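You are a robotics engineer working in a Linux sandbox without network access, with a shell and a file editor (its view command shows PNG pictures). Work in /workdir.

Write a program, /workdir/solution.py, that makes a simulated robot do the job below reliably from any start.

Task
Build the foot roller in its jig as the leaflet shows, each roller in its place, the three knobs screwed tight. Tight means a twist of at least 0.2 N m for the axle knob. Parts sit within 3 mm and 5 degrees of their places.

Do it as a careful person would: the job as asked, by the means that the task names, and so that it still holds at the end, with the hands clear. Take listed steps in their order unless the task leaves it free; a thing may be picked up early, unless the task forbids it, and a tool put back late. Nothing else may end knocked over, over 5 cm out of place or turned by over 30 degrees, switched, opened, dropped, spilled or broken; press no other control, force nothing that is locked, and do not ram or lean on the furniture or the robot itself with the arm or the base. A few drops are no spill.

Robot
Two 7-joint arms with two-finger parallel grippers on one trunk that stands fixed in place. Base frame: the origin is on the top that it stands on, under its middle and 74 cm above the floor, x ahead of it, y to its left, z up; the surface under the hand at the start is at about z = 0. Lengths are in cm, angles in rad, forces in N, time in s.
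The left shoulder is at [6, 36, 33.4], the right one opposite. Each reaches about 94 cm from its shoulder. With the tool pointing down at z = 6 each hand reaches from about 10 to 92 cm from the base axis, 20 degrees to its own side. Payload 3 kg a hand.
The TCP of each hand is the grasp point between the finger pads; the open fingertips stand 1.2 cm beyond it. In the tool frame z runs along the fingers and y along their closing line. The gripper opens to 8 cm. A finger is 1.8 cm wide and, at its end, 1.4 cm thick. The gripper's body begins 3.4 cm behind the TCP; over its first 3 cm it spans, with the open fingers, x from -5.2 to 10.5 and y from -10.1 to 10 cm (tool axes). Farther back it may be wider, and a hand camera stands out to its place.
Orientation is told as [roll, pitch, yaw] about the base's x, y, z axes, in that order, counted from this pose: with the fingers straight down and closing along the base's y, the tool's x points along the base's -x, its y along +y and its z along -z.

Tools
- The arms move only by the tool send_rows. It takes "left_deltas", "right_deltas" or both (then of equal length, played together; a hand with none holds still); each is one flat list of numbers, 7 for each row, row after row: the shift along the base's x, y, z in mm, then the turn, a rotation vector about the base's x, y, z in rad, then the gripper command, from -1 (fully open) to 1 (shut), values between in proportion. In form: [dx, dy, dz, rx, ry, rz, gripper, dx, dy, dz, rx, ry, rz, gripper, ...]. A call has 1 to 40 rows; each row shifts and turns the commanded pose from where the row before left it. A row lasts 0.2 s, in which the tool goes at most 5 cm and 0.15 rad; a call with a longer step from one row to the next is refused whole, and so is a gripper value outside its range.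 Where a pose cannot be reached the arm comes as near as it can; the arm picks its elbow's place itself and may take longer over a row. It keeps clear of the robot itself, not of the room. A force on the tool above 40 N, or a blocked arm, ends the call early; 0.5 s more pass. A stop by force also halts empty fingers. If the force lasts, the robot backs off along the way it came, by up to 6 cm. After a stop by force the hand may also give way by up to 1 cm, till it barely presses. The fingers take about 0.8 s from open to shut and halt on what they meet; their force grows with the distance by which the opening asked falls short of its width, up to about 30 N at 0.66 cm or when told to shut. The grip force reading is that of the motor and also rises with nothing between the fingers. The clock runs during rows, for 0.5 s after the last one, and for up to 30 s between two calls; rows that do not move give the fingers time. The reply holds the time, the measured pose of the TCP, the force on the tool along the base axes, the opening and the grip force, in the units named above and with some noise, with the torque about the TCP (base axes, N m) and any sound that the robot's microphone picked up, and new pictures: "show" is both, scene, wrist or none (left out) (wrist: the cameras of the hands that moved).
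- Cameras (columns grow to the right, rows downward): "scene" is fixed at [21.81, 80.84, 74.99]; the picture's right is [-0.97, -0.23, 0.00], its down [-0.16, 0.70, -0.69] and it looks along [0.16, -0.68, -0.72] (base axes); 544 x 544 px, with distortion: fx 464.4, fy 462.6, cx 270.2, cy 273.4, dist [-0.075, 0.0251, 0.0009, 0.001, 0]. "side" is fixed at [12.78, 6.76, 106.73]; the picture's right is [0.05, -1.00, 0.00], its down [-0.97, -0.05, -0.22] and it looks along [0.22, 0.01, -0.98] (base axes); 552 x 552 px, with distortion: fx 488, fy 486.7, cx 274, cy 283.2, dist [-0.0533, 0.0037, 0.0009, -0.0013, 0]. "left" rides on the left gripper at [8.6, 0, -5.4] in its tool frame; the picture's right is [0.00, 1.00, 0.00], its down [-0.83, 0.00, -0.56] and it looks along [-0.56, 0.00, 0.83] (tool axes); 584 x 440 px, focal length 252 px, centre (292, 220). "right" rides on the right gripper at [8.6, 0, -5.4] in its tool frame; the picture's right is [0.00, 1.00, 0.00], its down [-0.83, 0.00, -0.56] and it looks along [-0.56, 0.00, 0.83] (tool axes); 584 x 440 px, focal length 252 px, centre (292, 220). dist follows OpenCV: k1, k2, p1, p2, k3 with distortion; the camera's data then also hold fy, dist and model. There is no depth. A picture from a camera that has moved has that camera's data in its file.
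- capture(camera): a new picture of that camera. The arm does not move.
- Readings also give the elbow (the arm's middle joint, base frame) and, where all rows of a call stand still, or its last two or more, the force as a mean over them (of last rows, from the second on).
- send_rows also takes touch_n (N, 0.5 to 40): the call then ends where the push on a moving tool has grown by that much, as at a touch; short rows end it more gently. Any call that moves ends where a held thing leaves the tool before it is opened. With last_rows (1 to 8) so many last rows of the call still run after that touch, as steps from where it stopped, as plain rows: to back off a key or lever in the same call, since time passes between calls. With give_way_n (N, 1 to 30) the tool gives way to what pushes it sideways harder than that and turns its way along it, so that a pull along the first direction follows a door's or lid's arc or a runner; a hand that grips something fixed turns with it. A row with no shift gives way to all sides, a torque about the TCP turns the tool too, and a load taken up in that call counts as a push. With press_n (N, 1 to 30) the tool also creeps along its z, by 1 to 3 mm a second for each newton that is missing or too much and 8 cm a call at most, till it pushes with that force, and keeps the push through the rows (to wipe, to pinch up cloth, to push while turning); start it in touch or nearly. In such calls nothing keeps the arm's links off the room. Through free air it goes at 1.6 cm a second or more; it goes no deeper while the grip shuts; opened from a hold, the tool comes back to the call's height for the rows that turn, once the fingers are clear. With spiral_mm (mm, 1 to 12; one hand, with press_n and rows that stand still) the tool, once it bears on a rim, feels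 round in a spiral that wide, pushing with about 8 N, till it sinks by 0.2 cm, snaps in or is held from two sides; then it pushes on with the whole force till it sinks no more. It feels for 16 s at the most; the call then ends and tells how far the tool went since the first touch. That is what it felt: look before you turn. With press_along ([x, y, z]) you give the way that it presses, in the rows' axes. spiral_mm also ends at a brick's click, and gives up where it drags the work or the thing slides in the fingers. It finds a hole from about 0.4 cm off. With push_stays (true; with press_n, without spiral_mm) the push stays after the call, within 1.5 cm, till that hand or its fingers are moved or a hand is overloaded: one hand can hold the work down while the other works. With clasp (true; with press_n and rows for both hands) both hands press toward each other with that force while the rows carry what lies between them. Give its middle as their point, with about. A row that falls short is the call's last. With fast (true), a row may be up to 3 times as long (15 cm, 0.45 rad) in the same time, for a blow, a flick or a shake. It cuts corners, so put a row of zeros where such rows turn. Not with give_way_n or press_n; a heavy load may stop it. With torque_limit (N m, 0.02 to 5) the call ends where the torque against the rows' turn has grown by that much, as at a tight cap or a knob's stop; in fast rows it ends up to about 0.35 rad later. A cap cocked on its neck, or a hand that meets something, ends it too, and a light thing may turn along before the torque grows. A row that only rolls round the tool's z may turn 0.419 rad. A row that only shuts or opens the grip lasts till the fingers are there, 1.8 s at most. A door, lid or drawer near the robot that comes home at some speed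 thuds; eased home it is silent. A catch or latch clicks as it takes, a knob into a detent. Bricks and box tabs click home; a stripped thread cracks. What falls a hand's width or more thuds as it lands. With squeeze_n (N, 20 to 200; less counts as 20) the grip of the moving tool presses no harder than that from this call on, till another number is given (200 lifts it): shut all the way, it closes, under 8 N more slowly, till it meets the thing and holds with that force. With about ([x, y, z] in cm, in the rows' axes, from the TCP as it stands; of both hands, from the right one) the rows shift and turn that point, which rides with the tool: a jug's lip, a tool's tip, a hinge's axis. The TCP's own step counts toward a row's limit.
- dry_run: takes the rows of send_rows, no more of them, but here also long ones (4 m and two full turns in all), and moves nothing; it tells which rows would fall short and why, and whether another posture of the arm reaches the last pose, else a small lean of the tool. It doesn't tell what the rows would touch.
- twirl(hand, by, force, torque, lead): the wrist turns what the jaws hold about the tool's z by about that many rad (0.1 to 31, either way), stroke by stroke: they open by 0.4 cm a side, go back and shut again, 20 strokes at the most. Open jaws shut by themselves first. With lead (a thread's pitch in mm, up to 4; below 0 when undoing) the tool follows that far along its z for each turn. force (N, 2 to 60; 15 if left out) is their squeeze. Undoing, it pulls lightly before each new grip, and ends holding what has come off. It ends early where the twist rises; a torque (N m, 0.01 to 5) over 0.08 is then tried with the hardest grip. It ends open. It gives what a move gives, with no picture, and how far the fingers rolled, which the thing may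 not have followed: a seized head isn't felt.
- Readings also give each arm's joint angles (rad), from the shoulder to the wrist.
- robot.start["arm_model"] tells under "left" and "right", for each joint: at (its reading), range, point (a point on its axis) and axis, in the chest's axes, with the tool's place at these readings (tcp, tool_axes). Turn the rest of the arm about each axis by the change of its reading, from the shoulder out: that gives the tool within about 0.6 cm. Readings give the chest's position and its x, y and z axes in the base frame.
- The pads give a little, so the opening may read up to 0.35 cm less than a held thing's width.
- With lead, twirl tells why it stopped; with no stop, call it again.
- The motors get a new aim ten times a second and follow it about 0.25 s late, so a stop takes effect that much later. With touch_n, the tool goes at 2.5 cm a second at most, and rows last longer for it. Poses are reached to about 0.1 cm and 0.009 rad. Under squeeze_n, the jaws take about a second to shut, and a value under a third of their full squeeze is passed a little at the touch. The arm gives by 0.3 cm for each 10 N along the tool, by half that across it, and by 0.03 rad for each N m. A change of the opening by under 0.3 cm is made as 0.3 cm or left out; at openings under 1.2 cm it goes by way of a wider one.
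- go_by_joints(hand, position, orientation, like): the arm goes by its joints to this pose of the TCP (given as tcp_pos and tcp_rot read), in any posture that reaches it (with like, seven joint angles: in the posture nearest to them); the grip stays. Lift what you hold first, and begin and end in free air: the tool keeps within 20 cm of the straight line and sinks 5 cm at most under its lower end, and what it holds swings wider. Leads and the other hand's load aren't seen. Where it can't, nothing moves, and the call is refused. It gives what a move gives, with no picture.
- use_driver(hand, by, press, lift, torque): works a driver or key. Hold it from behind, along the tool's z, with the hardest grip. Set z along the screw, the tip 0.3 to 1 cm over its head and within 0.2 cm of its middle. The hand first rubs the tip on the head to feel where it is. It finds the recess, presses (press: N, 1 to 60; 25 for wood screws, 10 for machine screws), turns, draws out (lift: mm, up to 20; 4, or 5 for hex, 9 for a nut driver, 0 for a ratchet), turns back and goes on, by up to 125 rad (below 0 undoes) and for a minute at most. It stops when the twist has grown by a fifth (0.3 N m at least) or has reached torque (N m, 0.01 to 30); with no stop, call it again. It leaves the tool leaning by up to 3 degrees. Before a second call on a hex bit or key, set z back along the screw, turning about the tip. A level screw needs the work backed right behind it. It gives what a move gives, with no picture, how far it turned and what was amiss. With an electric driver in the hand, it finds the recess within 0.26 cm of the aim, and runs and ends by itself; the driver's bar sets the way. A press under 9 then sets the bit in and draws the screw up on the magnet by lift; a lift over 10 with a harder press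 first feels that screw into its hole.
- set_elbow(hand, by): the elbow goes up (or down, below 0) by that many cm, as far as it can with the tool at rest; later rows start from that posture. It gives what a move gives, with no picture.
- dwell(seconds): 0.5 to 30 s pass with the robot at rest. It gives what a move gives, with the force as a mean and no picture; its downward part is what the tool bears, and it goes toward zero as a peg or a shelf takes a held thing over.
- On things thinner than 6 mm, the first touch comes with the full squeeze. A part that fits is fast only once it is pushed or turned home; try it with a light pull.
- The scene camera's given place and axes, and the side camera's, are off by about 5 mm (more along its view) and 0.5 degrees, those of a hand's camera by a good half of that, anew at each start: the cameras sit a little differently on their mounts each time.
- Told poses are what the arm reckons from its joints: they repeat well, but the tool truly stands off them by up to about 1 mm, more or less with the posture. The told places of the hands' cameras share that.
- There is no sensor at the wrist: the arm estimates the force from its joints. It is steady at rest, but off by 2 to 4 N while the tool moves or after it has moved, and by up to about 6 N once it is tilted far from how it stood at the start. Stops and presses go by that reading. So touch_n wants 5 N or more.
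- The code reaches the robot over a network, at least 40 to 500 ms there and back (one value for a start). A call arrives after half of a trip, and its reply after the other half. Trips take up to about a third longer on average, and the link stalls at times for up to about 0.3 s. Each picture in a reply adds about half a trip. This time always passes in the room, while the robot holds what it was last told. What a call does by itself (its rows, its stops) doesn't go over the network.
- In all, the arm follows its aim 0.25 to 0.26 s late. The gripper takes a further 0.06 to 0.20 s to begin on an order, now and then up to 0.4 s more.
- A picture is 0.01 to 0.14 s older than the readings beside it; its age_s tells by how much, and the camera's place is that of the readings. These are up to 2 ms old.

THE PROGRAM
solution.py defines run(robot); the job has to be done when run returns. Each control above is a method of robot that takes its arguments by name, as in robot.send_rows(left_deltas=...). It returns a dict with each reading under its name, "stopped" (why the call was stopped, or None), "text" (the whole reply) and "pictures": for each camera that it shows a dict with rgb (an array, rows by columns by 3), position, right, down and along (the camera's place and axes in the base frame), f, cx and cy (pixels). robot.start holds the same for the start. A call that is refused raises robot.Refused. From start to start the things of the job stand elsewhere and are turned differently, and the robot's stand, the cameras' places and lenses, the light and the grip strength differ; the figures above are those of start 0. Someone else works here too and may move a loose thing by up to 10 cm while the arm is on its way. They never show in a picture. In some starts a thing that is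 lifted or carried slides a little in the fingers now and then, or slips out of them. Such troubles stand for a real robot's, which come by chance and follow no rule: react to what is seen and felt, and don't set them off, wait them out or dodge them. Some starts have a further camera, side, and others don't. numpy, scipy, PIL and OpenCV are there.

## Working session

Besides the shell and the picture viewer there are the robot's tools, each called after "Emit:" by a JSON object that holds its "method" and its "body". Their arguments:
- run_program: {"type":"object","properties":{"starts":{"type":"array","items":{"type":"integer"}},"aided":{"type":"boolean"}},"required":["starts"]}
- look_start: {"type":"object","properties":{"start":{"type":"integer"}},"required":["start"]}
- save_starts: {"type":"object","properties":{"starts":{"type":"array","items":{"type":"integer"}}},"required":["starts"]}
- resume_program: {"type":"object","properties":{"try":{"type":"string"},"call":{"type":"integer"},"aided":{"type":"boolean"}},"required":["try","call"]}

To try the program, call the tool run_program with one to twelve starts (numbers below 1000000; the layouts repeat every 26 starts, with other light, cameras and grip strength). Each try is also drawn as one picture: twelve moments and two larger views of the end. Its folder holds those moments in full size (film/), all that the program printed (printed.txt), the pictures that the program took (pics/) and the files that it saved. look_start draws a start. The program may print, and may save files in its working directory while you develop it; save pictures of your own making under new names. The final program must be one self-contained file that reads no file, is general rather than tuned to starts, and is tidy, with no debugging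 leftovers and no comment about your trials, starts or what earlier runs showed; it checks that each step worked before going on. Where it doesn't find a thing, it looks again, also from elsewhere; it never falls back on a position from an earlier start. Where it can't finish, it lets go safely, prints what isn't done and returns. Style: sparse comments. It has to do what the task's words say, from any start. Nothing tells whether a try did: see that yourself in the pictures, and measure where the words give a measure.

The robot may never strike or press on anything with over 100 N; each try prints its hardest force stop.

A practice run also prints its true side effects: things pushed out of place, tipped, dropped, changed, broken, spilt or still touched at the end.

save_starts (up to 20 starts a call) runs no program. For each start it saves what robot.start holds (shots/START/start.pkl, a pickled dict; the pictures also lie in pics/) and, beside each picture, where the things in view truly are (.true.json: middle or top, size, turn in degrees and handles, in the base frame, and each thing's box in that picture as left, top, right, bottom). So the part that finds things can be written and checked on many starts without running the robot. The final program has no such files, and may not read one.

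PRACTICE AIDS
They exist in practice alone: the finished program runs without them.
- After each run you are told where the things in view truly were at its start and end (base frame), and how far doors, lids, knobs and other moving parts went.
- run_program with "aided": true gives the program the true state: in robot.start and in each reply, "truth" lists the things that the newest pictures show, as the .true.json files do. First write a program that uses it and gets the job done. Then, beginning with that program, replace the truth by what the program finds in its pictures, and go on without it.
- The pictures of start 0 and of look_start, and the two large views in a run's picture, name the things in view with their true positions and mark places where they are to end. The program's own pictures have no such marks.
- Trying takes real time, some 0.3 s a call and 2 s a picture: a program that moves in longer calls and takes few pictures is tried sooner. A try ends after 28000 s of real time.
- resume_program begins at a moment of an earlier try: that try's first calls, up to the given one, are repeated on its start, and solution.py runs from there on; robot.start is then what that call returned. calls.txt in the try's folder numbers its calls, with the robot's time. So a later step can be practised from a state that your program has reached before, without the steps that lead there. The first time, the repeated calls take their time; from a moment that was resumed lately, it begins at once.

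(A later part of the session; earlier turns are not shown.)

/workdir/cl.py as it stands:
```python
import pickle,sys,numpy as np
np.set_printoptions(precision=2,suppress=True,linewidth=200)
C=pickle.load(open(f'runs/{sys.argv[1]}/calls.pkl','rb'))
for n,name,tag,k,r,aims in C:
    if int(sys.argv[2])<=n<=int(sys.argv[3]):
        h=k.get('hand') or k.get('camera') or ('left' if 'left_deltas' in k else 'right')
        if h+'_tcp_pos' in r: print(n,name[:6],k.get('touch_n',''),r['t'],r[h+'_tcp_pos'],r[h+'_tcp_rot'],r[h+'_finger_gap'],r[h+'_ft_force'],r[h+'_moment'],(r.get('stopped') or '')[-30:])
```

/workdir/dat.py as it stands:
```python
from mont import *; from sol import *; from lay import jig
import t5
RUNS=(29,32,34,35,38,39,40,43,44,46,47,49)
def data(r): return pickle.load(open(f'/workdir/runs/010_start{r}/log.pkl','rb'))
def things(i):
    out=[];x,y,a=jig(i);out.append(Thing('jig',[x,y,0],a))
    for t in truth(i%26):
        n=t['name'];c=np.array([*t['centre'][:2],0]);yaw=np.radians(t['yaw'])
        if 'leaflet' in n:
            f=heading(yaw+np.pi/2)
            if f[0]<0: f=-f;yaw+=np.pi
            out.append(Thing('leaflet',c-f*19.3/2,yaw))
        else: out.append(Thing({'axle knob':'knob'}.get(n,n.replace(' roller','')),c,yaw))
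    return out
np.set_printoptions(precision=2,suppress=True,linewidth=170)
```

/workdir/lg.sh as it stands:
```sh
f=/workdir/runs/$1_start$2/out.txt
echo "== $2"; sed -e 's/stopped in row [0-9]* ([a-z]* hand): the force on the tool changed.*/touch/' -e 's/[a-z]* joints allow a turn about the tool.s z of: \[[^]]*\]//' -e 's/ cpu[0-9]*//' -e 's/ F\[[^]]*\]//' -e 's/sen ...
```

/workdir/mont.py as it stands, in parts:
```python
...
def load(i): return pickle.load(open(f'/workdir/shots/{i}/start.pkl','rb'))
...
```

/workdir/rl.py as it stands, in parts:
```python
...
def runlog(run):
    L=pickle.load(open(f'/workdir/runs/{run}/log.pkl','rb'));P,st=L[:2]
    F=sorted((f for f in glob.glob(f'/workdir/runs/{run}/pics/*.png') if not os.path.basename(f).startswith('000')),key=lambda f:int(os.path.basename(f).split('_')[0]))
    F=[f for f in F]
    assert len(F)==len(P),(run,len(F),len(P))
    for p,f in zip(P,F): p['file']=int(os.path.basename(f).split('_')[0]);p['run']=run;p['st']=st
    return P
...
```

```bash
cd /workdir && python3 cl.py 026_start53 311 326; echo; python3 cl.py 026_start53 342 352;echo; python3 cl.py 026_start53 386 403; python3 - <<'E'
import pickle
C=pickle.load(open('runs/026_start53/calls.pkl','rb'))
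for n,name,tag,k,r,aims in C:
    if n in(400,401): print(r['text'])
E
cat rl.py t23.py t40.py
```

```text
312 send_r  453.7 [37.86, -9.77, 18.33] [0.004, 0.0, -1.567] 2.58 [0.7, -0.7, -0.5] [0.16, 0.23, 0.03] 
313 send_r 6 456.0 [37.82, -9.71, 17.29] [0.002, 0.0, -1.567] 2.58 [0.2, -0.4, 1.4] [0.12, 0.2, 0.16] , as far along as the tool got
314 send_r 9 457.4 [37.84, -9.73, 17.29] [0.002, 0.0, -1.567] 2.58 [-0.5, 0.0, 0.8] [0.09, 0.11, 0.17] , as far along as the tool got
315 send_r  458.2 [37.87, -9.74, 17.66] [0.003, 0.0, -1.567] 2.58 [0.4, -0.4, -1.0] [0.14, 0.14, 0.07] 
316 send_r  459.0 [37.51, -9.74, 17.62] [0.003, 0.0, -1.567] 2.58 [1.7, -0.5, -0.4] [0.27, 0.3, 0.05] 
317 send_r 6 460.8 [37.49, -9.77, 17.01] [0.002, 0.0, -1.567] 2.56 [0.0, 1.0, 1.1] [0.01, 0.15, 0.22] , as far along as the tool got
318 send_r 9 462.2 [37.49, -9.78, 17.01] [0.002, 0.0, -1.567] 2.56 [0.4, 0.4, 0.8] [0.09, 0.21, 0.21] , as far along as the tool got
319 twirl  469.4 [37.48, -9.85, 16.98] [0.0, 0.002, 2.414] 4.09 [1.7, -0.3, -0.4] [0.14, 0.32, 0.15] 
320 send_r  474.8 [37.51, -9.82, 17.01] [0.002, -0.006, -1.564] 4.09 [0.7, 0.2, -0.7] [0.17, 0.31, 0.09] 
321 twirl  526.3 [37.43, -9.74, 16.65] [-0.002, -0.003, -3.004] 4.14 [0.9, -0.8, 0.1] [0.1, 0.16, 0.01] 
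322 send_r  530.0 [37.38, -9.74, 16.7] [0.007, -0.002, -1.567] 4.14 [-0.8, -0.2, -1.5] [0.05, -0.07, 0.05] 
323 twirl  582.0 [37.42, -9.76, 16.44] [-0.003, 0.007, -3.011] 4.2 [0.2, -1.2, -0.3] [0.21, 0.19, 0.05] 
324 send_r  585.6 [37.56, -9.71, 16.51] [-0.006, 0.003, -1.566] 4.2 [-1.5, -0.3, 0.1] [0.09, -0.03, 0.19] 
325 twirl  623.8 [37.45, -9.76, 16.41] [0.002, 0.004, -2.369] 4.22 [0.7, -0.1, -1.4] [0.09, 0.25, 0.12] t rose to the torque asked for
326 send_r  625.0 [37.38, -9.78, 23.53] [0.002, 0.004, -2.369] 4.22 [0.7, -0.6, -0.8] [0.14, 0.25, -0.13] 

343 send_r  645.8 [37.82, -3.94, 18.34] [0.0, -0.002, -1.568] 2.5 [-0.1, -0.8, -0.7] [0.1, 0.05, 0.09] 
344 send_r 6 648.1 [37.82, -3.98, 17.35] [0.0, -0.002, -1.568] 2.5 [-0.5, -0.4, -0.2] [0.01, -0.03, 0.14] , as far along as the tool got
345 send_r 9 649.5 [37.84, -4.0, 17.35] [0.0, -0.002, -1.568] 2.5 [1.2, -1.1, -0.3] [0.09, 0.16, 0.16] , as far along as the tool got
346 send_r  650.4 [37.86, -4.0, 17.69] [0.0, -0.002, -1.568] 2.5 [-0.4, -0.1, -0.6] [-0.02, -0.01, 0.01] 
347 send_r  651.2 [37.45, -4.01, 17.67] [0.0, -0.002, -1.568] 2.5 [0.5, 0.4, -0.9] [0.06, 0.08, 0.05] 
348 send_r 6 652.7 [37.46, -4.02, 17.27] [0.0, -0.002, -1.568] 2.5 [1.0, -0.9, -1.0] [0.13, 0.2, -0.02] , as far along as the tool got
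349 send_r 9 654.2 [37.45, -4.03, 17.04] [0.0, -0.002, -1.568] 2.5 [-0.9, -0.4, -0.3] [0.14, 0.05, 0.08] , as far along as the tool got
350 twirl  661.7 [37.53, -3.98, 17.01] [0.002, -0.003, 2.416] 3.91 [0.1, -1.0, -0.8] [0.06, 0.06, 0.14] 
351 send_r  667.1 [37.53, -3.98, 17.0] [-0.002, 0.0, -1.567] 3.91 [1.4, 0.0, 0.7] [0.06, 0.27, 0.15] 
352 twirl  719.1 [37.47, -3.98, 16.71] [-0.021, 0.01, -3.006] 3.93 [0.8, -1.3, -0.4] [0.08, 0.24, 0.04] 

386 send_r  857.0 [46.06, 15.92, 5.5] [0.0, 0.0, -2.88] 4.45 [0.7, -0.5, 0.6] [0.12, 0.11, 0.12] 
387 send_r 8 859.2 [46.07, 15.99, 1.49] [-0.002, 0.0, -2.88] 4.45 [0.5, -0.3, 0.4] [0.14, 0.11, 0.25] 
388 send_r  860.2 [46.07, 15.99, 1.51] [0.0, 0.0, -2.88] 2.67 [0.6, -0.5, 0.6] [0.15, 0.1, 0.26] 
389 send_r  861.0 [46.02, 16.01, 2.46] [-0.002, 0.0, -2.88] 2.67 [1.4, -1.4, -0.8] [0.27, 0.09, 0.05] 
390 send_r  863.0 [46.02, 15.99, 22.54] [-0.002, 0.0, -2.88] 2.67 [0.0, 0.0, -1.2] [0.11, 0.0, -0.01] 
391 go_by_  866.1 [37.41, 1.67, 23.58] [0.0, 0.002, -1.567] 2.67 [1.2, 0.5, -0.4] [0.04, 0.2, 0.08] 
393 send_r  867.2 [37.84, 1.72, 18.34] [-0.002, 0.002, -1.567] 2.67 [1.6, -1.1, 0.1] [0.19, 0.16, 0.27] 
394 send_r 6 869.5 [37.8, 1.66, 17.33] [-0.002, 0.002, -1.567] 2.67 [1.1, -1.0, 0.4] [0.18, 0.04, 0.21] , as far along as the tool got
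395 send_r 9 870.9 [37.83, 1.65, 17.33] [-0.002, 0.002, -1.567] 2.67 [0.4, 0.0, 0.1] [0.07, -0.01, 0.18] , as far along as the tool got
396 send_r  871.8 [37.84, 1.64, 17.65] [0.0, 0.002, -1.567] 2.67 [0.6, -0.2, -1.7] [0.09, 0.05, 0.06] 
397 send_r  872.6 [37.45, 1.71, 17.73] [0.0, 0.001, -1.569] 2.67 [0.7, -0.6, 0.3] [0.21, 0.04, 0.11] 
398 send_r 6 874.2 [37.47, 1.74, 17.29] [-0.002, 0.002, -1.567] 2.67 [-0.4, 0.2, 0.0] [0.12, -0.06, 0.26] , as far along as the tool got
399 send_r 9 875.5 [37.5, 1.79, 17.09] [-0.001, 0.004, -1.569] 2.67 [0.2, 0.0, -4.5] [0.16, -0.02, 0.19] , as far along as the tool got
400 twirl  883.0 [37.41, 1.74, 17.31] [-0.003, 0.0, 2.417] 4.2 [0.1, -0.4, -0.8] [0.13, 0.03, 0.13] 
401 twirl  944.4 [37.45, 1.79, 17.51] [0.002, -0.017, -1.035] 4.14 [1.3, 0.1, -0.3] [0.03, 0.29, 0.18] 
402 send_r  945.7 [37.45, 1.79, 17.51] [0.002, -0.017, -1.035] 4.54 [1.2, 0.2, -0.3] [0.02, 0.28, 0.18] 
403 send_r  946.9 [37.39, 1.8, 23.57] [0.002, -0.017, -1.035] 4.54 [0.6, -0.3, -1.1] [0.08, 0.21, -0.01] 
t: 883.0
left_tcp_pos: [37.41, 1.74, 17.31]
left_tcp_rot: [-0.003, 0.0, 2.417]
left_ft_force: [0.1, -0.4, -0.8]
left_mean force: [0.14, -0.23, -0.54]
left_moment: [0.13, 0.03, 0.13]
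left_finger_gap: 4.2
left_finger_force: 0.1
left_joint angles: [0.642, 0.023, 0.187, 2.51, -0.014, 0.609, -3.026]
left_elbow: [12.19, 29.5, 64.79]
right_tcp_pos: [59.49, -52.47, 36.97]
right_tcp_rot: [-0.004, -0.002, 1.957]
right_ft_force: [-1.0, -0.3, -0.1]
right_mean force: [-0.99, -0.31, -0.11]
right_moment: [0.07, -0.3, -0.04]
right_finger_gap: 5.9
right_finger_force: 0.0
right_joint angles: [0.209, 0.01, -0.511, 1.96, 0.009, 1.171, -2.26]
right_elbow: [14.2, -38.42, 64.9]
chest position: [0.01, 0.02, 33.4]
chest axes: [[1.0, 0.0, 0.0], [0.0, 1.0, 0.0], [0.0, 0.0, 1.0]]
fingers rolled: 2.304
strokes: 2
t: 944.4
left_tcp_pos: [37.45, 1.79, 17.51]
left_tcp_rot: [0.002, -0.017, -1.035]
left_ft_force: [1.3, 0.1, -0.3]
left_mean force: [1.25, 0.24, -0.27]
left_moment: [0.03, 0.29, 0.18]
left_finger_gap: 4.14
left_finger_force: 0.2
left_joint angles: [0.513, 0.012, 0.312, 2.522, -0.003, 0.59, -0.206]
left_elbow: [11.91, 29.7, 64.89]
right_tcp_pos: [59.49, -52.48, 36.97]
right_tcp_rot: [-0.004, -0.002, 1.957]
right_ft_force: [-0.9, -0.2, 0.0]
right_mean force: [-0.99, -0.16, -0.05]
right_moment: [0.03, -0.3, -0.04]
right_finger_gap: 5.9
right_finger_force: 0.0
right_joint angles: [0.209, 0.01, -0.511, 1.96, 0.009, 1.171, -2.26]
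right_elbow: [14.2, -38.42, 64.9]
chest position: [0.01, 0.02, 33.4]
chest axes: [[1.0, 0.0, 0.0], [0.0, 1.0, 0.0], [0.0, 0.0, 1.0]]
fingers rolled: -12.305
strokes: 6
from mont import *; from sol import *
np.set_printoptions(precision=2,suppress=True,linewidth=200)
def runlog(run):
    L=pickle.load(open(f'/workdir/runs/{run}/log.pkl','rb'));P,st=L[:2]
    F=sorted((f for f in glob.glob(f'/workdir/runs/{run}/pics/*.png') if not os.path.basename(f).startswith('000')),key=lambda f:int(os.path.basename(f).split('_')[0]))
    F=[f for f in F]
    assert len(F)==len(P),(run,len(F),len(P))
    for p,f in zip(P,F): p['file']=int(os.path.basename(f).split('_')[0]);p['run']=run;p['st']=st
    return P
def picture(p): return pic(p['run'],p['file'],p['hand'])
def view(p):
    v=View(picture(p),p['mount']);B=[MAST_BALLS]
    for h,q,g in zip(HANDS,p['q'],p['gaps']):
        c,r,_=Arm(p['st'],h).balls(q,np.vstack([HAND_BALLS,finger_balls(g)]));B.append(np.c_[c[0],r])
    v.cover(np.vstack(B));return v
def true_held(p):
    c=p['place']+p['axes']@(p['hold'][1]+p['hold'][2][:,2]*(7.53 if p['hold'][0]=='axle board' else OUTLINES[p['hold'][0]][3]/2))
    t=min(p['truth'],key=lambda t:np.linalg.norm(np.array(t['centre'])-c));return (np.array(t['centre'])-c)@p['axes'],t
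from rl import *
def crops(runs,name):
    out=[]
    for run in runs:
        for p in runlog(run):
            if 'known' in p and name in p['known'][0]:
                k=p['known'];T=[t for t in p['truth'] if name in t['name'] and np.linalg.norm(np.array(t['centre'][:2])-k[1][:2])<3]
                if T: out.append((p,T[0]))
    return out
def crop(p,t,half=2.2,n=100,gain=1):
    v=View(picture(p),p['mount']);c=v.project(np.array(t['centre']));s=half/v.pixel_size(np.array(t['centre']))
    M=np.float32([[n/s,0,n-c[0]*n/s],[0,n/s,n-c[1]*n/s]]);im=cv2.warpAffine(picture(p)['rgb'][...,::-1],M,(2*n,2*n),flags=cv2.INTER_CUBIC)
    return (255*(im/255.)**gain).astype(np.uint8)
if __name__=='__main__':
    C=crops(('017_start6','017_start12','017_start0'),'knob')
    print(len(C),[sum(abs(t['tilt']-a)<20 for p,t in C) for a in (0,90,180)])
    rows=[]
    for a in (90,180):
        S=[(p,t) for p,t in C if t['tilt']==a and p['known'][4]];S=S[::max(1,len(S)//6)][:6];rows.append(np.hstack([crop(p,t,gain=0.6) for p,t in S]))
    U=[]
    for run in ('016_start6','016_start12'):
        for p in runlog(run):
            if p['tag']=='take' and p['place'][2]<8:
                t=min(p['truth'],key=lambda t:np.linalg.norm(np.array(t['centre'])-p['place']))
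                if 'knob' in t['name']: U.append(crop(p,t,gain=0.6))
    rows.append(np.hstack(U[:6]))
    cv2.imwrite('v/a.png',np.vstack(rows))
from t23 import *
import sys
run=sys.argv[1];kind=sys.argv[2];at=np.array([float(sys.argv[3]),float(sys.argv[4])]);a,b=int(sys.argv[5]),int(sys.argv[6])
ims=[]
for p in runlog(run)[a:b]:
    v=view(p);t=min((t for t in p['truth'] if kind in t['name']),key=lambda t:np.linalg.norm(np.array(t['centre'][:2])-at));c=np.array(t['centre'])
    f,s=fit_round(v,Thing(kind,c*[1,1,0]),(0.8,0.4));F=[x for x in find_things(v) if np.linalg.norm(x.place[:2]-c[:2])<2]
    print(p['n'],t['centre'],t['tilt'],'st %.2f px %.3f'%(v.steepness(c),v.pixel_size(c)),f.place,f.lean,round(s,2),[(x.kind,x.place,x.lean) for x in F])
    ims.append(crop(p,t,gain=0.7,n=200))
ims+=[ims[0]*0]*(-len(ims)%6)
cv2.imwrite('v/a.png',np.vstack([np.hstack(ims[k:k+6]) for k in range(0,len(ims),6)]))
```

```bash
cd /workdir && sh lg.sh 026 60 230; cat runs/026_start60/printed.txt | tail -30 | cut -c1-300; ls runs/026_start60
```

```text
== 60
#0 t0 pic0 survey
#22 t45 pic7 calibrate left
  mount [1.38 0.28 1.2 ] [ 0.08 -0.11 -0.11] (array([ 36.33, -11.64,   0.  ]), np.float64(135.02))
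#35 t68 pic13 calibrate right
  mount [ 0.74  2.16 -1.77] [ 0.39 -0.04 -0.04] (array([ 36.4 , -11.61,   0.  ]), np.float64(134.99))
  missing set() 15
#49 t94 pic19 fit axle board,0,0.8
#49 t94 pic19 take left axle board@[  3.96 -14.65] cost9.5 tilt0.45 yaw-0.2
#62 t117 pic21 set_aside left
  #69 {'touch_n': 6} [32.01 30.02  0.13] gap 0.94 touch
  #70 {'touch_n': 9} [32.03 30.    0.13] gap 0.94 touch
#72 t133 pic21 take right axle board@[32. 30.] cost3.3 tilt0.00 yaw1.0
  #74 travel failed: the right arm finds no clear way [ 0.86 -0.5  -0.76  2.33 -0.36  1.21 -0.32] [ 1.2   0.61  0.    1.5  -0.    1.04  0.15]
Trying again: the right arm finds no clear way.
#74 t148 pic21 recover the right arm finds no clear way
#74 t148 pic21 fit axle board,0,0.8
#74 t148 pic21 take right axle board@[32. 30.] cost4.5 tilt0.00 yaw-2.1
  #75 travel failed: the right arm finds no clear way [ 0.86 -0.5  -0.76  2.33 -0.36  1.21 -0.32] [ 1.2   0.61  0.    1.49 -0.    1.04 -2.99]
Trying again: the right arm finds no clear way.
#75 t149 pic21 recover the right arm finds no clear way
#75 t149 pic21 fit axle board,0,0.8
#75 t149 pic21 take right axle board@[32. 30.] cost6.9 tilt0.00 yaw2.6
  #76 travel failed: the right arm finds no clear way [ 0.86 -0.5  -0.76  2.33 -0.36  1.21 -0.32] [ 1.2   0.61  0.    1.5  -0.    1.04 -1.42]
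Trying again: the right arm finds no clear way.
#76 t161 pic21 recover the right arm finds no clear way
#76 t161 pic21 fit axle board,0,0.8
#76 t161 pic21 take right axle board@[32. 30.] cost8.1 tilt0.00 yaw-0.5
  #77 travel failed: the right arm finds no clear way [ 0.86 -0.5  -0.76  2.33 -0.36  1.21 -0.32] [ 1.2   0.61  0.    1.5  -0.    1.04  1.72]
Trying again: the right arm finds no clear way.
#77 t172 pic21 recover the right arm finds no clear way
#77 t172 pic21 fit axle board,0,0.8
#77 t172 pic21 take left axle board@[32. 30.] cost8.1 tilt0.30 yaw-2.9
  take -> False
#82 t190 pic22 take left axle board@[31.38 30.33] cost6.8 tilt0.30 yaw-2.9
#93 t202 pic24 set_aside left
  #93 travel failed: the left arm finds no clear way [ 0.15 -0.46 -0.02  2.89  0.12  0.99 -2.83] [ 2.36 -0.24  0.    2.67 -0.09  1.01 -3.34]
Trying again: the left arm finds no clear way.
#93 t202 pic24 recover the left arm finds no clear way
#93 t202 pic24 set_aside left
  #93 travel failed: the left arm finds no clear way [ 0.15 -0.46 -0.02  2.89  0.12  0.99 -2.83] [ 2.36 -0.24  0.    2.67 -0.09  1.01 -3.34]
Trying again: the left arm finds no clear way.
#93 t202 pic24 recover the left arm finds no clear way
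#93 t202 pic24 set_aside left
  #93 travel failed: the left arm finds no clear way [ 0.15 -0.46 -0.02  2.89  0.12  0.99 -2.83] [ 2.36 -0.24  0.    2.67 -0.09  1.01 -3.34]
Trying again: the left arm finds no clear way.
#93 t202 pic24 recover the left arm finds no clear way
#93 t202 pic24 set_aside left
  #93 travel failed: the left arm finds no clear way [ 0.15 -0.46 -0.02  2.89  0.12  0.99 -2.83] [ 2.36 -0.24  0.    2.67 -0.09  1.01 -3.34]
Trying again: the left arm finds no clear way.
#93 t202 pic24 recover the left arm finds no clear way
#93 t202 pic24 set_aside left
  #93 travel failed: the left arm finds no clear way [ 0.15 -0.46 -0.02  2.89  0.12  0.99 -2.83] [ 2.36 -0.24  0.    2.67 -0.09  1.01 -3.34]
#93 t202 pic24 stop
#93 t202 pic24 recover
#93 t202 pic24 set_aside left
  #93 travel failed: the left arm finds no clear way [ 0.15 -0.46 -0.02  2.89  0.12  0.99 -2.83] [ 2.36 -0.24  0.    2.67 -0.09  1.01 -3.34]
  #94 {'touch_n': 6} [33.02 30.7  -0.01] gap 0.94 touch
Stopped: the left arm finds no clear way. Not fitted: axle board, fluted, studded, fluted, studded, ridged, studded, fluted, studded, fluted, side board, knob, knob, knob
END 97 239.3 140.129561857 low shares []
calls.pkl
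calls.txt
film
film.png
log.pkl
out.txt
pics
printed.txt
solution.py
```

```bash
cd /workdir && grep -n "stopped\|above\|force" runs/026_start41/out.txt | grep -v "the force on the tool changed" | cut -c1-260; sh lg.sh 026 41 200 | grep -v touch_n | head -80
```

```text
9:  #50 send_rows {} [17.64 26.99  2.22] F[-1.5, 0.2, -1.4] gap 0.93 stopped in row 2 (right hand): the force on the tool passed its limit at 57 N (the reading
51:  #313 twirl {'by': 14.0} [37.55  0.15 16.5 ] F[-2.1, -0.6, 0.9] gap 4.14 stops so far: 1, the hardest at 57 N fingers rolled: 8.378 strokes: 5 stopped: the twist at the wrist rose to the torque asked for
61:  #344 twirl {'by': 14.0} [37.47  5.93 16.47] F[-1.3, -0.8, 0.4] gap 4.11 stops so far: 1, the hardest at 57 N fingers rolled: 7.697 strokes: 5 stopped: the twist at the wrist rose to the torque asked for
71:  #374 twirl {'by': 14.0} [37.57 11.76 16.44] F[-1.5, -1.6, -0.1] gap 4.11 stops so far: 1, the hardest at 57 N fingers rolled: 7.261 strokes: 5 stopped: the twist at the wrist rose to the torque asked for
== 41
#0 t0 pic0 survey
#16 t32 pic6 calibrate left
  mount [-3.73  4.73  1.28] [-0.11 -0.07  0.02] (array([37.53,  6.02,  0.  ]), np.float64(90.1))
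#28 t53 pic11 calibrate right
  mount [-0.93  2.7  -0.98] [0.1  0.08 0.08] (array([37.49,  5.98,  0.  ]), np.float64(89.79))
  missing set() 15
#38 t74 pic15 fit axle board,0,0.8
#38 t74 pic15 take right axle board@[17.73 27.13] cost5.3 tilt0.00 yaw2.3
  #50 {} [17.64 26.99  2.22] gap 0.93 stopped in row 2 (right hand): the force on the tool passed its limit at 57 N (the reading
  #55 pic18 inhand axle board err(tool) [0.18 0.03 0.11] tilt 4 yaw 90.0 vs 90.0
#62 t113 pic19 fit fluted,-1,2.4
#62 t113 pic19 take right fluted@[48.33 -2.67] cost0.0 tilt0.00 yaw2.6
#81 t141 pic22 fit studded,0,2.4
#81 t141 pic22 take right studded@[ 47.95 -12.49] cost0.1 tilt0.00 yaw2.1
#100 t169 pic25 fit fluted,1,2.4
#100 t169 pic25 take right fluted@[ 53.08 -18.99] cost0.1 tilt0.00 yaw2.4
#120 t200 pic28 fit studded,-1,6.0
#120 t200 pic28 take left studded@[ 27.76 -17.27] cost0.2 tilt0.00 yaw0.8
#141 t237 pic31 fit ridged,0,6.0
#141 t237 pic31 take left ridged@[ 16.03 -17.96] cost0.2 tilt0.00 yaw-2.1
#161 t267 pic34 fit studded,1,6.0
#161 t267 pic34 take left studded@[ 25.31 -26.64] cost0.7 tilt0.00 yaw-2.4
#182 t300 pic37 fit fluted,-1,9.6
#182 t300 pic37 take right fluted@[ 44.19 -19.62] cost0.1 tilt0.00 yaw2.1
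#202 t330 pic40 fit studded,0,9.6
#202 t330 pic40 take left studded@[ 31.33 -40.02] cost3.5 tilt0.00 yaw-0.3
  #204 POSTURE [ 0.36  0.   -0.36  1.69  0.    1.46 -2.26] [-0.   -0.    0.    1.69  0.    1.45 -2.26]
#226 t389 pic43 fit fluted,1,9.6
#226 t389 pic43 take right fluted@[16.32 -6.31] cost1.9 tilt0.00 yaw2.6
  take -> False
#236 t402 pic46 take right fluted@[24.23 -6.38] cost0.0 tilt0.00 yaw2.4
#256 t432 pic49 fit side board,0,13.4
#256 t432 pic49 take left side board@[40.57 31.5 ] cost0.1 tilt0.00 yaw0.3
  take -> False
#261 t438 pic50 take left side board@[41.22 31.59] cost0.0 tilt0.00 yaw0.2
  #277 pic53 inhand side board err(tool) [ 0.02 -0.04  0.01] tilt 0 yaw -90.0 vs -89.7
#284 t475 pic54 fit knob,-1,15.0
#284 t475 pic54 take right knob@[26.36 16.71] cost0.5 tilt0.00 yaw0.3
  #307 twirl {'by': 2.3} [37.47  0.06 16.97] gap 4.02 stops so far: 1, the hardest at 57 N fingers rolled: 2.304 strokes: 2
  #309 twirl {'by': 14.0} [37.49  0.11 16.67] gap 3.93 stops so far: 1, the hardest at 57 N fingers rolled: 13.998 strokes: 6
  #311 twirl {'by': 14.0} [37.45  0.11 16.36] gap 4.14 stops so far: 1, the hardest at 57 N fingers rolled: 13.998 strokes: 6
  #313 twirl {'by': 14.0} [37.55  0.15 16.5 ] gap 4.14 stops so far: 1, the hardest at 57 N fingers rolled: 8.378 strokes: 5 stopped: the twist at the wrist rose to the torque asked for
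#316 t683 pic57 fit knob,0,15.0
#316 t683 pic57 take right knob@[35.82 -9.64] cost2.5 tilt0.00 yaw1.6
  #338 twirl {'by': 2.3} [37.53  5.86 16.95] gap 4.11 stops so far: 1, the hardest at 57 N fingers rolled: 2.304 strokes: 2
  #340 twirl {'by': 14.0} [37.42  5.9  16.7 ] gap 4.02 stops so far: 1, the hardest at 57 N fingers rolled: 13.998 strokes: 6
  #342 twirl {'by': 14.0} [37.48  5.93 16.48] gap 4.11 stops so far: 1, the hardest at 57 N fingers rolled: 13.998 strokes: 6
  #344 twirl {'by': 14.0} [37.47  5.93 16.47] gap 4.11 stops so far: 1, the hardest at 57 N fingers rolled: 7.697 strokes: 5 stopped: the twist at the wrist rose to the torque asked for
#347 t882 pic60 fit knob,1,15.0
#347 t882 pic60 take right knob@[49.62 12.26] cost4.1 tilt0.00 yaw2.4
  #368 twirl {'by': 2.3} [37.56 11.73 16.99] gap 4.14 stops so far: 1, the hardest at 57 N fingers rolled: 2.304 strokes: 2
  #370 twirl {'by': 14.0} [37.49 11.7  16.68] gap 4.11 stops so far: 1, the hardest at 57 N fingers rolled: 13.998 strokes: 6
  #372 twirl {'by': 14.0} [37.58 11.72 16.43] gap 4.11 stops so far: 1, the hardest at 57 N fingers rolled: 13.998 strokes: 6
  #374 twirl {'by': 14.0} [37.57 11.76 16.44] gap 4.11 stops so far: 1, the hardest at 57 N fingers rolled: 7.261 strokes: 5 stopped: the twist at the wrist rose to the torque asked for
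The foot roller is built and its three knobs are tight.
END 378 1081.5 50.18304229 low shares []
```

```bash
cd /workdir && python3 cl.py 026_start41 38 56; python3 - <<'E'
import pickle,numpy as np
C=pickle.load(open('runs/026_start41/calls.pkl','rb'))
for n,name,tag,k,r,aims in C:
    if n in(49,50): print(k,r['text'])
from rl import *
P=runlog('026_start41')
for p in P[14:19]:
    print(p['n'],p['file'],p['hand'],p['place'],[ (t['name'],t['centre'],t['yaw'],t['tilt']) for t in p['truth'] if 'axle b' in t['name'] or 'leaflet' in t['name']])
E
```

```text
39 send_r  79.1 [37.56, 6.02, 15.0] [-0.002, 0.0, 0.0] 3.48 [-2.0, -0.2, 1.9] [0.03, -0.13, 0.01] 
40 go_by_  82.5 [48.11, 48.91, 47.97] [0.002, 0.0, 0.609] 8.01 [0.1, 1.1, 2.5] [-0.31, -0.23, -0.09] 
41 go_by_  85.9 [17.77, 27.13, 37.39] [0.0, 0.003, 2.311] 3.48 [-1.2, -1.3, 0.0] [0.17, -0.19, -0.06] 
44 send_r  89.0 [17.72, 27.14, 17.13] [0.0, 0.003, 2.309] 3.48 [-2.4, 0.2, 1.8] [-0.05, -0.07, -0.02] 
46 send_r  90.3 [17.64, 26.95, 16.42] [-0.002, 0.002, 2.32] 3.48 [-2.5, 1.4, 0.8] [-0.17, -0.12, 0.04] 
47 send_r 8 92.7 [17.67, 26.93, 12.38] [0.0, 0.002, 2.318] 3.48 [-1.1, -0.9, 3.0] [0.03, -0.2, 0.14] 
48 send_r  94.1 [17.68, 26.92, 12.37] [0.0, 0.002, 2.318] 0.93 [-1.1, -1.6, 2.9] [0.15, -0.18, 0.15] 
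49 send_r  95.1 [17.67, 26.97, 13.32] [0.0, 0.004, 2.318] 0.93 [-1.7, 0.2, -2.3] [-0.09, -0.13, 0.06] 
50 send_r  96.2 [17.65, 26.98, 14.59] [-0.002, 0.002, 2.318] 0.93 [-1.5, 0.2, -1.4] [-0.02, -0.08, 0.17] d pose is now the measured one
51 send_r  98.5 [17.71, 27.07, 37.3] [0.0, 0.004, 2.318] 0.93 [0.0, 0.3, -1.5] [-0.17, 0.07, 0.06] 
52 go_by_  100.5 [33.2, 54.57, 36.98] [0.0, 0.0, 0.608] 8.01 [-0.6, -0.5, 1.4] [0.24, -0.17, -0.02] 
53 go_by_  102.7 [37.51, 5.9, 19.65] [-0.004, 0.0, 2.358] 0.93 [-1.3, 0.3, 0.0] [0.03, -0.02, 0.14] 
56 send_r  104.5 [37.34, 6.15, 14.96] [-0.01, -0.033, 2.367] 0.93 [-1.9, -0.4, 0.3] [0.12, -0.13, 0.07] 
{'right_deltas': [0.0, 0.0, 10.0, 0.0, 0.0, 0.0, 1.0]} t: 95.1
left_tcp_pos: [48.1, 48.92, 47.97]
left_tcp_rot: [0.002, 0.0, 0.609]
left_ft_force: [0.1, 1.2, 2.5]
left_moment: [-0.31, -0.23, -0.08]
left_finger_gap: 8.01
left_finger_force: 0.0
left_joint angles: [0.702, -0.572, -0.761, 2.068, -0.386, 1.515, 0.658]
left_elbow: [0.4, 48.1, 63.2]
right_tcp_pos: [17.67, 26.97, 13.32]
right_tcp_rot: [0.0, 0.004, 2.318]
right_ft_force: [-1.7, 0.2, -2.3]
right_moment: [-0.09, -0.13, 0.06]
right_finger_gap: 0.93
right_finger_force: 35.4
right_joint angles: [1.405, 0.529, -0.017, 1.864, 0.009, 0.75, -0.935]
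right_elbow: [10.0, -13.29, 56.5]
right joints allow a turn about the tool's z of: [0.524, -0.873]
chest position: [-0.0, 0.01, 33.4]
chest axes: [[1.0, 0.0, 0.0], [0.0, 1.0, 0.0], [0.0, 0.0, 1.0]]
{'right_deltas': [0.0, 0.0, 29.999999999999993, 0.0, 0.0, 0.0, 1.0, 0.0, 0.0, 29.999999999999993, 0.0, 0.0, 0.0, 1.0, 0.0, 0.0, 29.999999999999993, 0.0, 0.0, 0.0, 1.0, 0.0, 0.0, 29.999999999999993, 0.0, 0.0, 0.0, 1.0, 0.0, 0.0, 29.999999999999993, 0.0, 0.0, 0.0, 1.0, 0.0, 0.0, 29.999999999999993, 0.0, 0.0, 0.0, 1.0, 0.0, 0.0, 29.999999999999993, 0.0, 0.0, 0.0, 1.0, 0.0, 0.0, 29.999999999999993, 0.0, 0.0, 0.0, 1.0]} t: 96.2
left_tcp_pos: [48.1, 48.92, 47.97]
left_tcp_rot: [0.002, 0.0, 0.609]
left_ft_force: [-0.3, 1.3, 2.3]
left_moment: [-0.34, -0.22, -0.12]
left_finger_gap: 8.01
left_finger_force: 0.0
left_joint angles: [0.702, -0.572, -0.761, 2.068, -0.386, 1.515, 0.658]
left_elbow: [0.4, 48.1, 63.2]
right_tcp_pos: [17.65, 26.98, 14.59]
right_tcp_rot: [-0.002, 0.002, 2.318]
right_ft_force: [-1.5, 0.2, -1.4]
right_moment: [-0.02, -0.08, 0.17]
right_finger_gap: 0.93
right_finger_force: 36.0
right_joint angles: [1.401, 0.506, -0.014, 1.862, 0.007, 0.773, -0.934]
right_elbow: [9.89, -13.8, 57.0]
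right joints allow a turn about the tool's z of: [0.698, -0.873]
chest position: [-0.0, 0.01, 33.4]
chest axes: [[1.0, 0.0, 0.0], [0.0, 1.0, 0.0], [0.0, 0.0, 1.0]]
stops so far: 1, the hardest at 57 N
stopped in row 2 (right hand): the force on the tool passed its limit at 57 N (the readings are from after the stop); the commanded pose is now the measured one
38 49 right [37.57  6.01 15.01] [('axle board', [17.7, 27.0, 7.5], 88.0, 0), ('foot roller leaflet', [65.0, 14.2, 13.3], -89.0, 0)]
43 56 right [17.77 27.13 37.39] [('axle board', [17.7, 27.0, 7.5], 88.0, 0)]
45 58 right [17.72 27.14 17.13] [('axle board', [17.7, 27.0, 7.5], 88.0, 0)]
55 70 right [37.51  5.9  19.65] [('axle board', [37.6, 5.8, 14.7], 90.0, 4), ('foot roller leaflet', [65.0, 14.2, 13.3], -89.0, 0)]
62 79 right [41.51  5.91 26.03] [('axle board', [37.5, 6.1, 8.3], 90.0, 0), ('foot roller leaflet', [65.0, 14.2, 13.3], -89.0, 0)]
```

View /workdir/runs/026_start60/film.png

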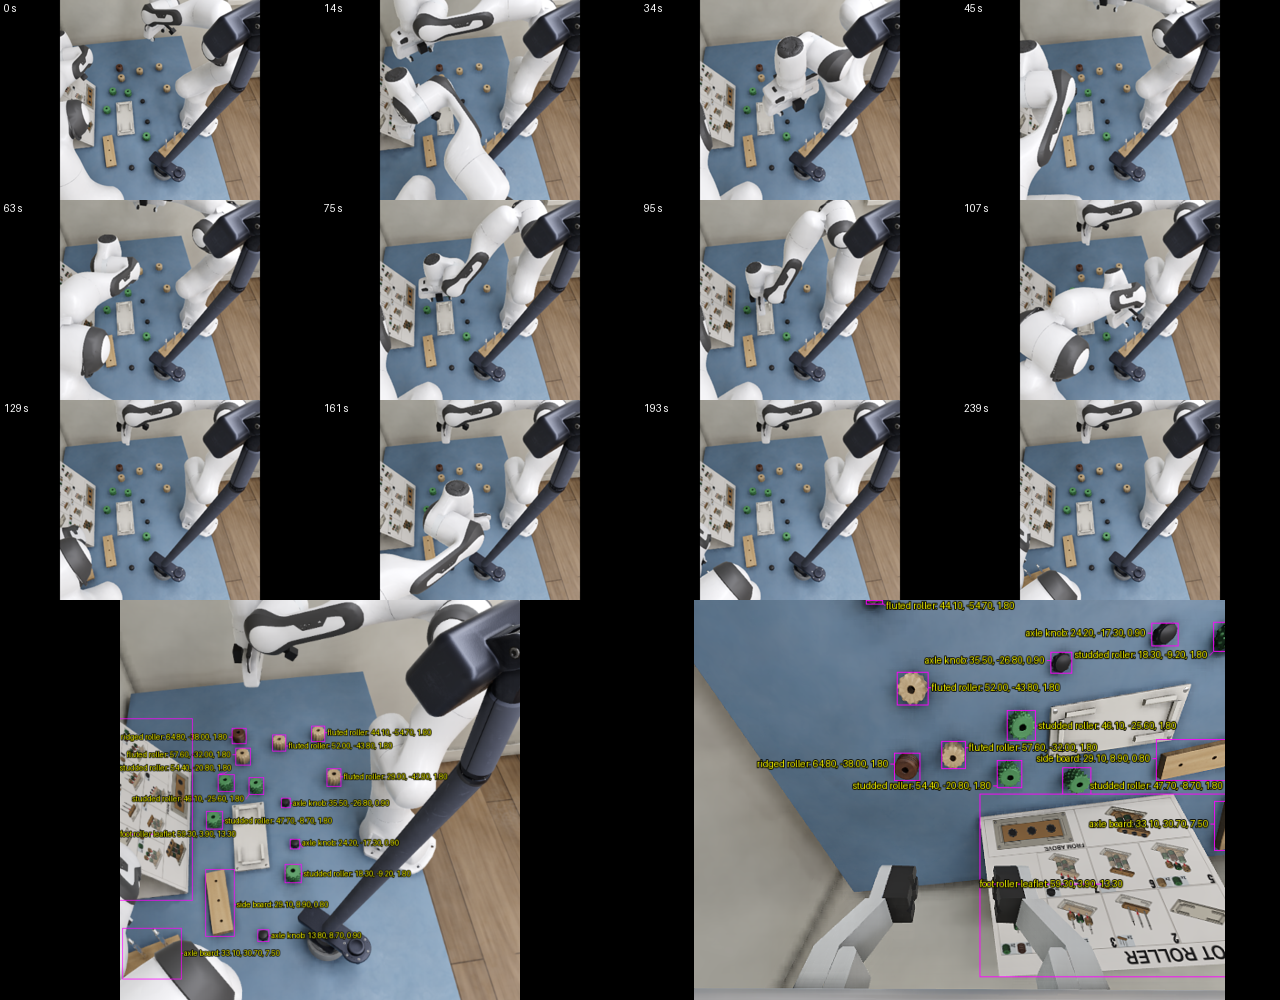

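```bash
cd /workdir && ls runs/026_start41/pics | sed -n 30,50p; grep -h "inhand axle" runs/02[236]_start*/out.txt | awk '{print $(NF-5),$(NF-4)}' | sort | uniq -c; python3 - <<'E'
import cv2,numpy as np,glob
a=[cv2.imread(glob.glob(f'/workdir/runs/026_start41/pics/{k:03d}_*.png')[0]) for k in (56,58)]
s=cv2.imread(glob.glob('/workdir/runs/026_start41/pics/000_scene.png')[0])
print(glob.glob('/workdir/runs/026_start41/pics/000_*.png'),glob.glob('/workdir/runs/026_start41/film/*'))
cv2.imwrite('v/a.png',np.hstack([cv2.resize(x,None,fx=1.4,fy=1.4) for x in a]))
E
```

```text
036_left.png
040_right.json
040_right.png
043_right.json
043_right.png
045_right.json
045_right.png
049_right.json
049_right.png
056_right.json
056_right.png
058_right.json
058_right.png
070_right.json
070_right.png
079_right.json
079_right.png
084_right.json
084_right.png
086_right.json
086_right.png
     25 tilt 0
      1 tilt 1
      1 tilt 2
      1 tilt 4
      1 tilt 5
['/workdir/runs/026_start41/pics/000_scene.png', '/workdir/runs/026_start41/pics/000_left.png', '/workdir/runs/026_start41/pics/000_right.png', '/workdir/runs/026_start41/pics/000_side.png'] ['/workdir/runs/026_start41/film/03_104s.png', '/workdir/runs/026_start41/film/05_205s.png', '/workdir/runs/026_start41/film/02_65s.png', '/workdir/runs/026_start41/film/07_374s.png', '/workdir/runs/026_start41/film/04_145s.png', '/workdir/runs/026_start41/film/00_0s.png', '/workdir/runs/026_start41/film/08_524s.png', '/workdir/runs/026_start41/film/06_257s.png', '/workdir/runs/026_start41/film/01_39s.png', '/workdir/runs/026_start41/film/10_882s.png', '/workdir/runs/026_start41/film/11_1082s.png', '/workdir/runs/026_start41/film/09_779s.png']
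```

View /workdir/v/a.png

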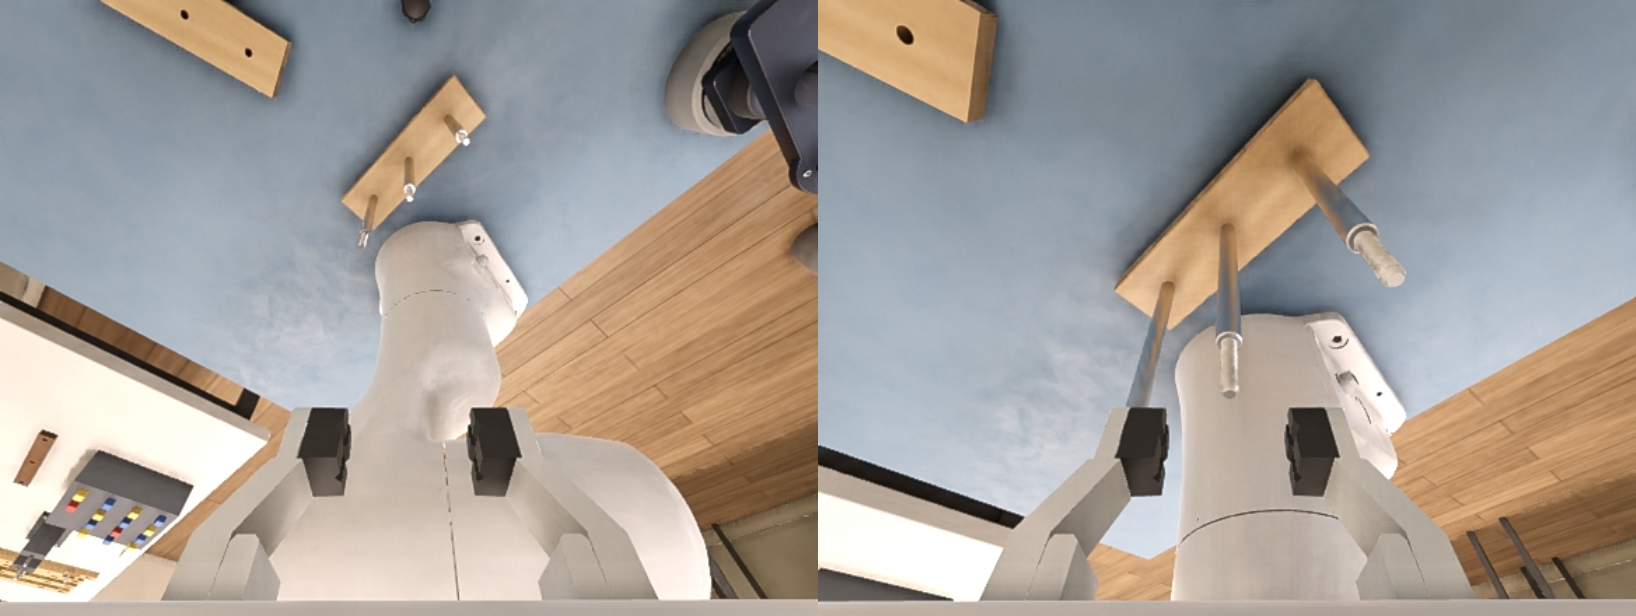

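```bash
cd /workdir && grep "inhand axle" runs/0[12]*_start*/out.txt | grep -v "tilt 0" | cut -c1-200; grep -l "passed its limit" runs/*/out.txt; grep "passed its limit" runs/0[12]*/out.txt | cut -c1-230; cat runs/026_start41/printed.txt | cut -c1-400 | tail -12
```

```text
runs/012_start1/out.txt:  #47 pic17 inhand axle board err(tool) [ 0.05 -0.01 -0.2 ] tilt 1 yaw -90.0 vs 89.8
runs/013_start19/out.txt:  #58 pic20 inhand axle board err(tool) [ 0.06 -0.01  0.01] tilt 1 yaw -90.0 vs -90.0
runs/013_start21/out.txt:  #66 pic20 inhand axle board err(tool) [ 0.03 -0.01 -0.09] tilt 1 yaw 90.0 vs 89.8
runs/013_start4/out.txt:  #70 pic21 inhand axle board err(tool) [-0.06  0.01  0.4 ] tilt 1 yaw -86.0 vs 89.9
runs/013_start4/out.txt:  #97 pic25 inhand axle board err(tool) [-0.21 -0.02  0.81] tilt 2 yaw -88.0 vs 89.6
runs/013_start4/out.txt:  #100 pic26 inhand axle board err(tool) [ 0.08  0.02 -0.03] tilt 1 yaw -90.0 vs 89.8
runs/013_start9/out.txt:  #60 pic22 inhand axle board err(tool) [ 0.04  0.09 -0.08] tilt 1 yaw -90.0 vs -89.5
runs/016_start9/out.txt:  #64 pic19 inhand axle board err(tool) [0.26 0.06 0.38] tilt 2 yaw -88.0 vs -89.9
runs/023_start24/out.txt:  #56 pic18 inhand axle board err(tool) [-0.01  0.04  0.56] tilt 1 yaw 88.0 vs 90.5
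runs/023_start41/out.txt:  #70 pic18 inhand axle board err(tool) [ 0.26 -0.02  0.4 ] tilt 5 yaw 89.0 vs 89.5
runs/023_start42/out.txt:  #75 pic19 inhand axle board err(tool) [-0.21 -0.03  0.49] tilt 2 yaw -90.0 vs 89.8
runs/026_start41/out.txt:  #55 pic18 inhand axle board err(tool) [0.18 0.03 0.11] tilt 4 yaw 90.0 vs 90.0
runs/013_start21/out.txt
runs/026_start41/out.txt
runs/013_start21/out.txt:  #93 send_rows {'press_n': 10, 'spiral_mm': 4} [32.4  -9.91 12.45] F[0.6, 0.1, 1.8] gap 4.25 left joints allow a turn about the tool's z of: [3.84, -3.142] the left tool went since the first touch: [-0.16
runs/026_start41/out.txt:  #50 send_rows {} [17.64 26.99  2.22] F[-1.5, 0.2, -1.4] gap 0.93 stopped in row 2 (right hand): the force on the tool passed its limit at 57 N (the reading
```

```bash
cd /workdir && sh lg.sh 023 41 200 | sed -n 1,16p; python3 cl.py 023_start41 58 72; cat t8.py; cat t41.py
```

```text
== 41
#0 t0 pic0 survey
#11 t20 pic4 calibrate left
  mount [-3.29  4.47  1.2 ] [-0.15 -0.12 -0.  ] (array([37.55,  6.02,  0.  ]), np.float64(90.07))
#22 t39 pic9 calibrate right
  mount [-1.35  2.79 -0.8 ] [0.1  0.14 0.13] (array([37.49,  5.97,  0.  ]), np.float64(89.71))
  missing set() 15
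#32 t60 pic13 take left knob@[49.61 12.26] cost0.1 tilt0.00 yaw-0.3
#44 t83 pic15 set_aside left
  #45 POSTURE [0.8  0.   0.35 2.43 0.   0.71 0.1 ] [ 1.14  0.    0.    2.43 -0.    0.71  0.1 ]
  #49 {'touch_n': 6} [25.99 -8.02  0.01] gap 2.49 touch
#52 t95 pic15 fit axle board,0,0.8
#52 t95 pic15 take right axle board@[17.73 27.09] cost5.3 tilt0.00 yaw2.3
  #70 pic18 inhand axle board err(tool) [ 0.26 -0.02  0.4 ] tilt 5 yaw 89.0 vs 89.5
  #72 {'touch_n': 6} [37.53  5.93  1.16] gap 0.93 touch
  #73 {'touch_n': 9} [37.59  5.88  1.12] gap 0.93 touch
60 send_r  110.0 [17.7, 27.08, 17.15] [0.002, 0.002, 2.311] 3.45 [-0.6, 0.2, 0.4] [0.07, -0.05, 0.16] 
62 send_r  111.3 [17.65, 26.99, 16.4] [0.002, 0.0, 2.311] 3.45 [-2.2, -0.3, 2.5] [0.02, -0.23, 0.13] 
63 send_r 8 113.7 [17.7, 27.04, 12.39] [0.002, 0.0, 2.311] 3.45 [-2.1, -0.5, 1.8] [0.19, -0.24, 0.12] 
64 send_r  115.0 [17.69, 27.04, 12.4] [0.002, 0.0, 2.311] 0.93 [-2.6, -0.4, 1.9] [0.14, -0.3, 0.12] 
65 send_r  116.0 [17.66, 26.94, 13.31] [0.002, 0.0, 2.311] 0.93 [-2.3, -0.4, 0.2] [0.11, -0.23, 0.02] 
66 send_r  118.3 [17.65, 27.02, 37.39] [0.003, 0.002, 2.311] 0.93 [-2.5, 0.4, -0.2] [-0.07, -0.09, -0.04] 
67 go_by_  121.0 [33.25, 54.62, 36.99] [-0.002, -0.002, -0.386] 4.5 [0.3, 0.2, 1.4] [-0.21, -0.07, 0.06] 
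68 go_by_  123.0 [37.51, 6.01, 19.67] [0.004, 0.002, 2.344] 0.93 [-1.3, 1.0, 0.2] [-0.1, 0.1, 0.05] 
71 send_r  124.8 [37.26, 6.23, 15.15] [-0.003, -0.035, 2.36] 0.93 [-1.6, 0.7, -0.3] [-0.1, -0.12, 0.13] 
72 send_r 6 127.3 [37.27, 6.21, 13.94] [-0.002, -0.033, 2.36] 0.93 [-2.6, -1.4, 0.0] [-0.04, -0.16, 0.07] , as far along as the tool got
from dat import *
import time
from multiprocessing import Pool
class R:
    class Refused(Exception): pass
def world(i):
    r=R();r.start=load(i);J=Job(r);T=things(i);S=J.scene
    S.jig=T[0];T[0].built=True
    for t in T:
        if t.kind=='leaflet': S.leaflet=t
        else: S.things.append(t)
    f=heading(S.jig.yaw-np.pi/2)
    if f[0]<0:f=-f
    rr=np.array([f[1],-f[0],0]);S.walls=np.array([[*f[:2],f@S.jig.place+41],[*rr[:2],rr@S.jig.place+69]])
    for h in J.hands: h.jig=S.jig
    return J
def one(i):
    t0=time.time();J=world(i);S=J.scene;out=[]
    ab=S.loose('axle board')[0]
    for t in [ab]+S.loose('side board',*ROUND):
        c=J.choose([t])
        if not c or c[2].cost>9: out.append(f'{t.kind}{t.place[:2].round()}:'+(f'{c[0].name[0]} {c[2].cost:.1f} t{np.arccos(np.clip(-c[2].axes[2,2],-1,1)):.2f} h{c[2].hover[2]:.0f}' if c else 'NONE'))
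        if t is ab:
            S.things.remove(ab)
            for s in STEPS: b=slot(S.jig,s);b.built=True;S.things.append(b)
    return f'{i} {time.time()-t0:.0f}s '+'; '.join(out)
if __name__=='__main__': print('\n'.join(Pool(2).map(one,range(26))))
from t8 import *
import sys
def one(a):
    i,seed=a;J=world(i);S=J.scene;rng=np.random.default_rng(seed);out=[]
    for k in range(25):
        kind=rng.choice(['fluted','fluted','knob']);lean=rng.choice([0,np.pi/2]) if kind!='knob' else rng.choice([0,np.pi/2,np.pi])
        n=rng.integers(1,11) if kind!='knob' else 12
        S.things=[S.jig,*(slot(S.jig,s) for s in STEPS[:n])]
        for t in S.things: t.built=True
        while True:
            p=np.array([rng.uniform(0,66),rng.uniform(-45,45),0]);t=Thing(kind,p,rng.uniform(0,6.28),lean)
            r=OUTLINES[kind][2]
            if S.distance(p[None]+UP*0.3)[0]>r-1.0 and not S.jig.covers(p,r) and min(np.linalg.norm(p[:2]-h.arm.shoulder[:2]) for h in J.hands)>11+r and (S.jig.covers(p,10) or rng.random()<0.25): break
        S.things.append(t);c=J.choose([t])
        out.append((i,kind,lean,p,S.jig.place,c and c[2].cost,c and np.arccos(np.clip(-c[2].axes[2,2],-1,1)),t.yaw,(p-S.leaflet.place)@S.leaflet.axes))
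    return out
if __name__=='__main__':
    R=sum(Pool(2).map(one,[(i,i) for i in range(26)]),[]);pickle.dump(R,open('v/mc.pkl','wb'))
    im=np.full((760,1800,3),255,np.uint8)
    for i,kind,lean,p,j,c,tilt,yaw,l in R:
        col=(0,0,255) if c is None else (0,160,0) if tilt<0.05 else (255,120,0)
        for o,q in ((0,(p-j+[37.5,0,0])),(900,p)):
            xy=(int(o+450-q[1]*9),int(700-q[0]*10))
            if lean==np.pi/2: d=heading(yaw+np.pi/2)*7;cv2.line(im,(int(xy[0]-d[1]),int(xy[1]-d[0])),(int(xy[0]+d[1]),int(xy[1]+d[0])),col,5 if kind!='knob' else 2)
            else: cv2.circle(im,xy,6 if kind!='knob' else 3,col,-1 if not lean else 1)
    cv2.rectangle(im,(450-100,700-423),(450+100,700-327),(0,0,0),1)
    cv2.imwrite('v/a.png',im);print(len(R),sum(r[5] is None for r in R))
```

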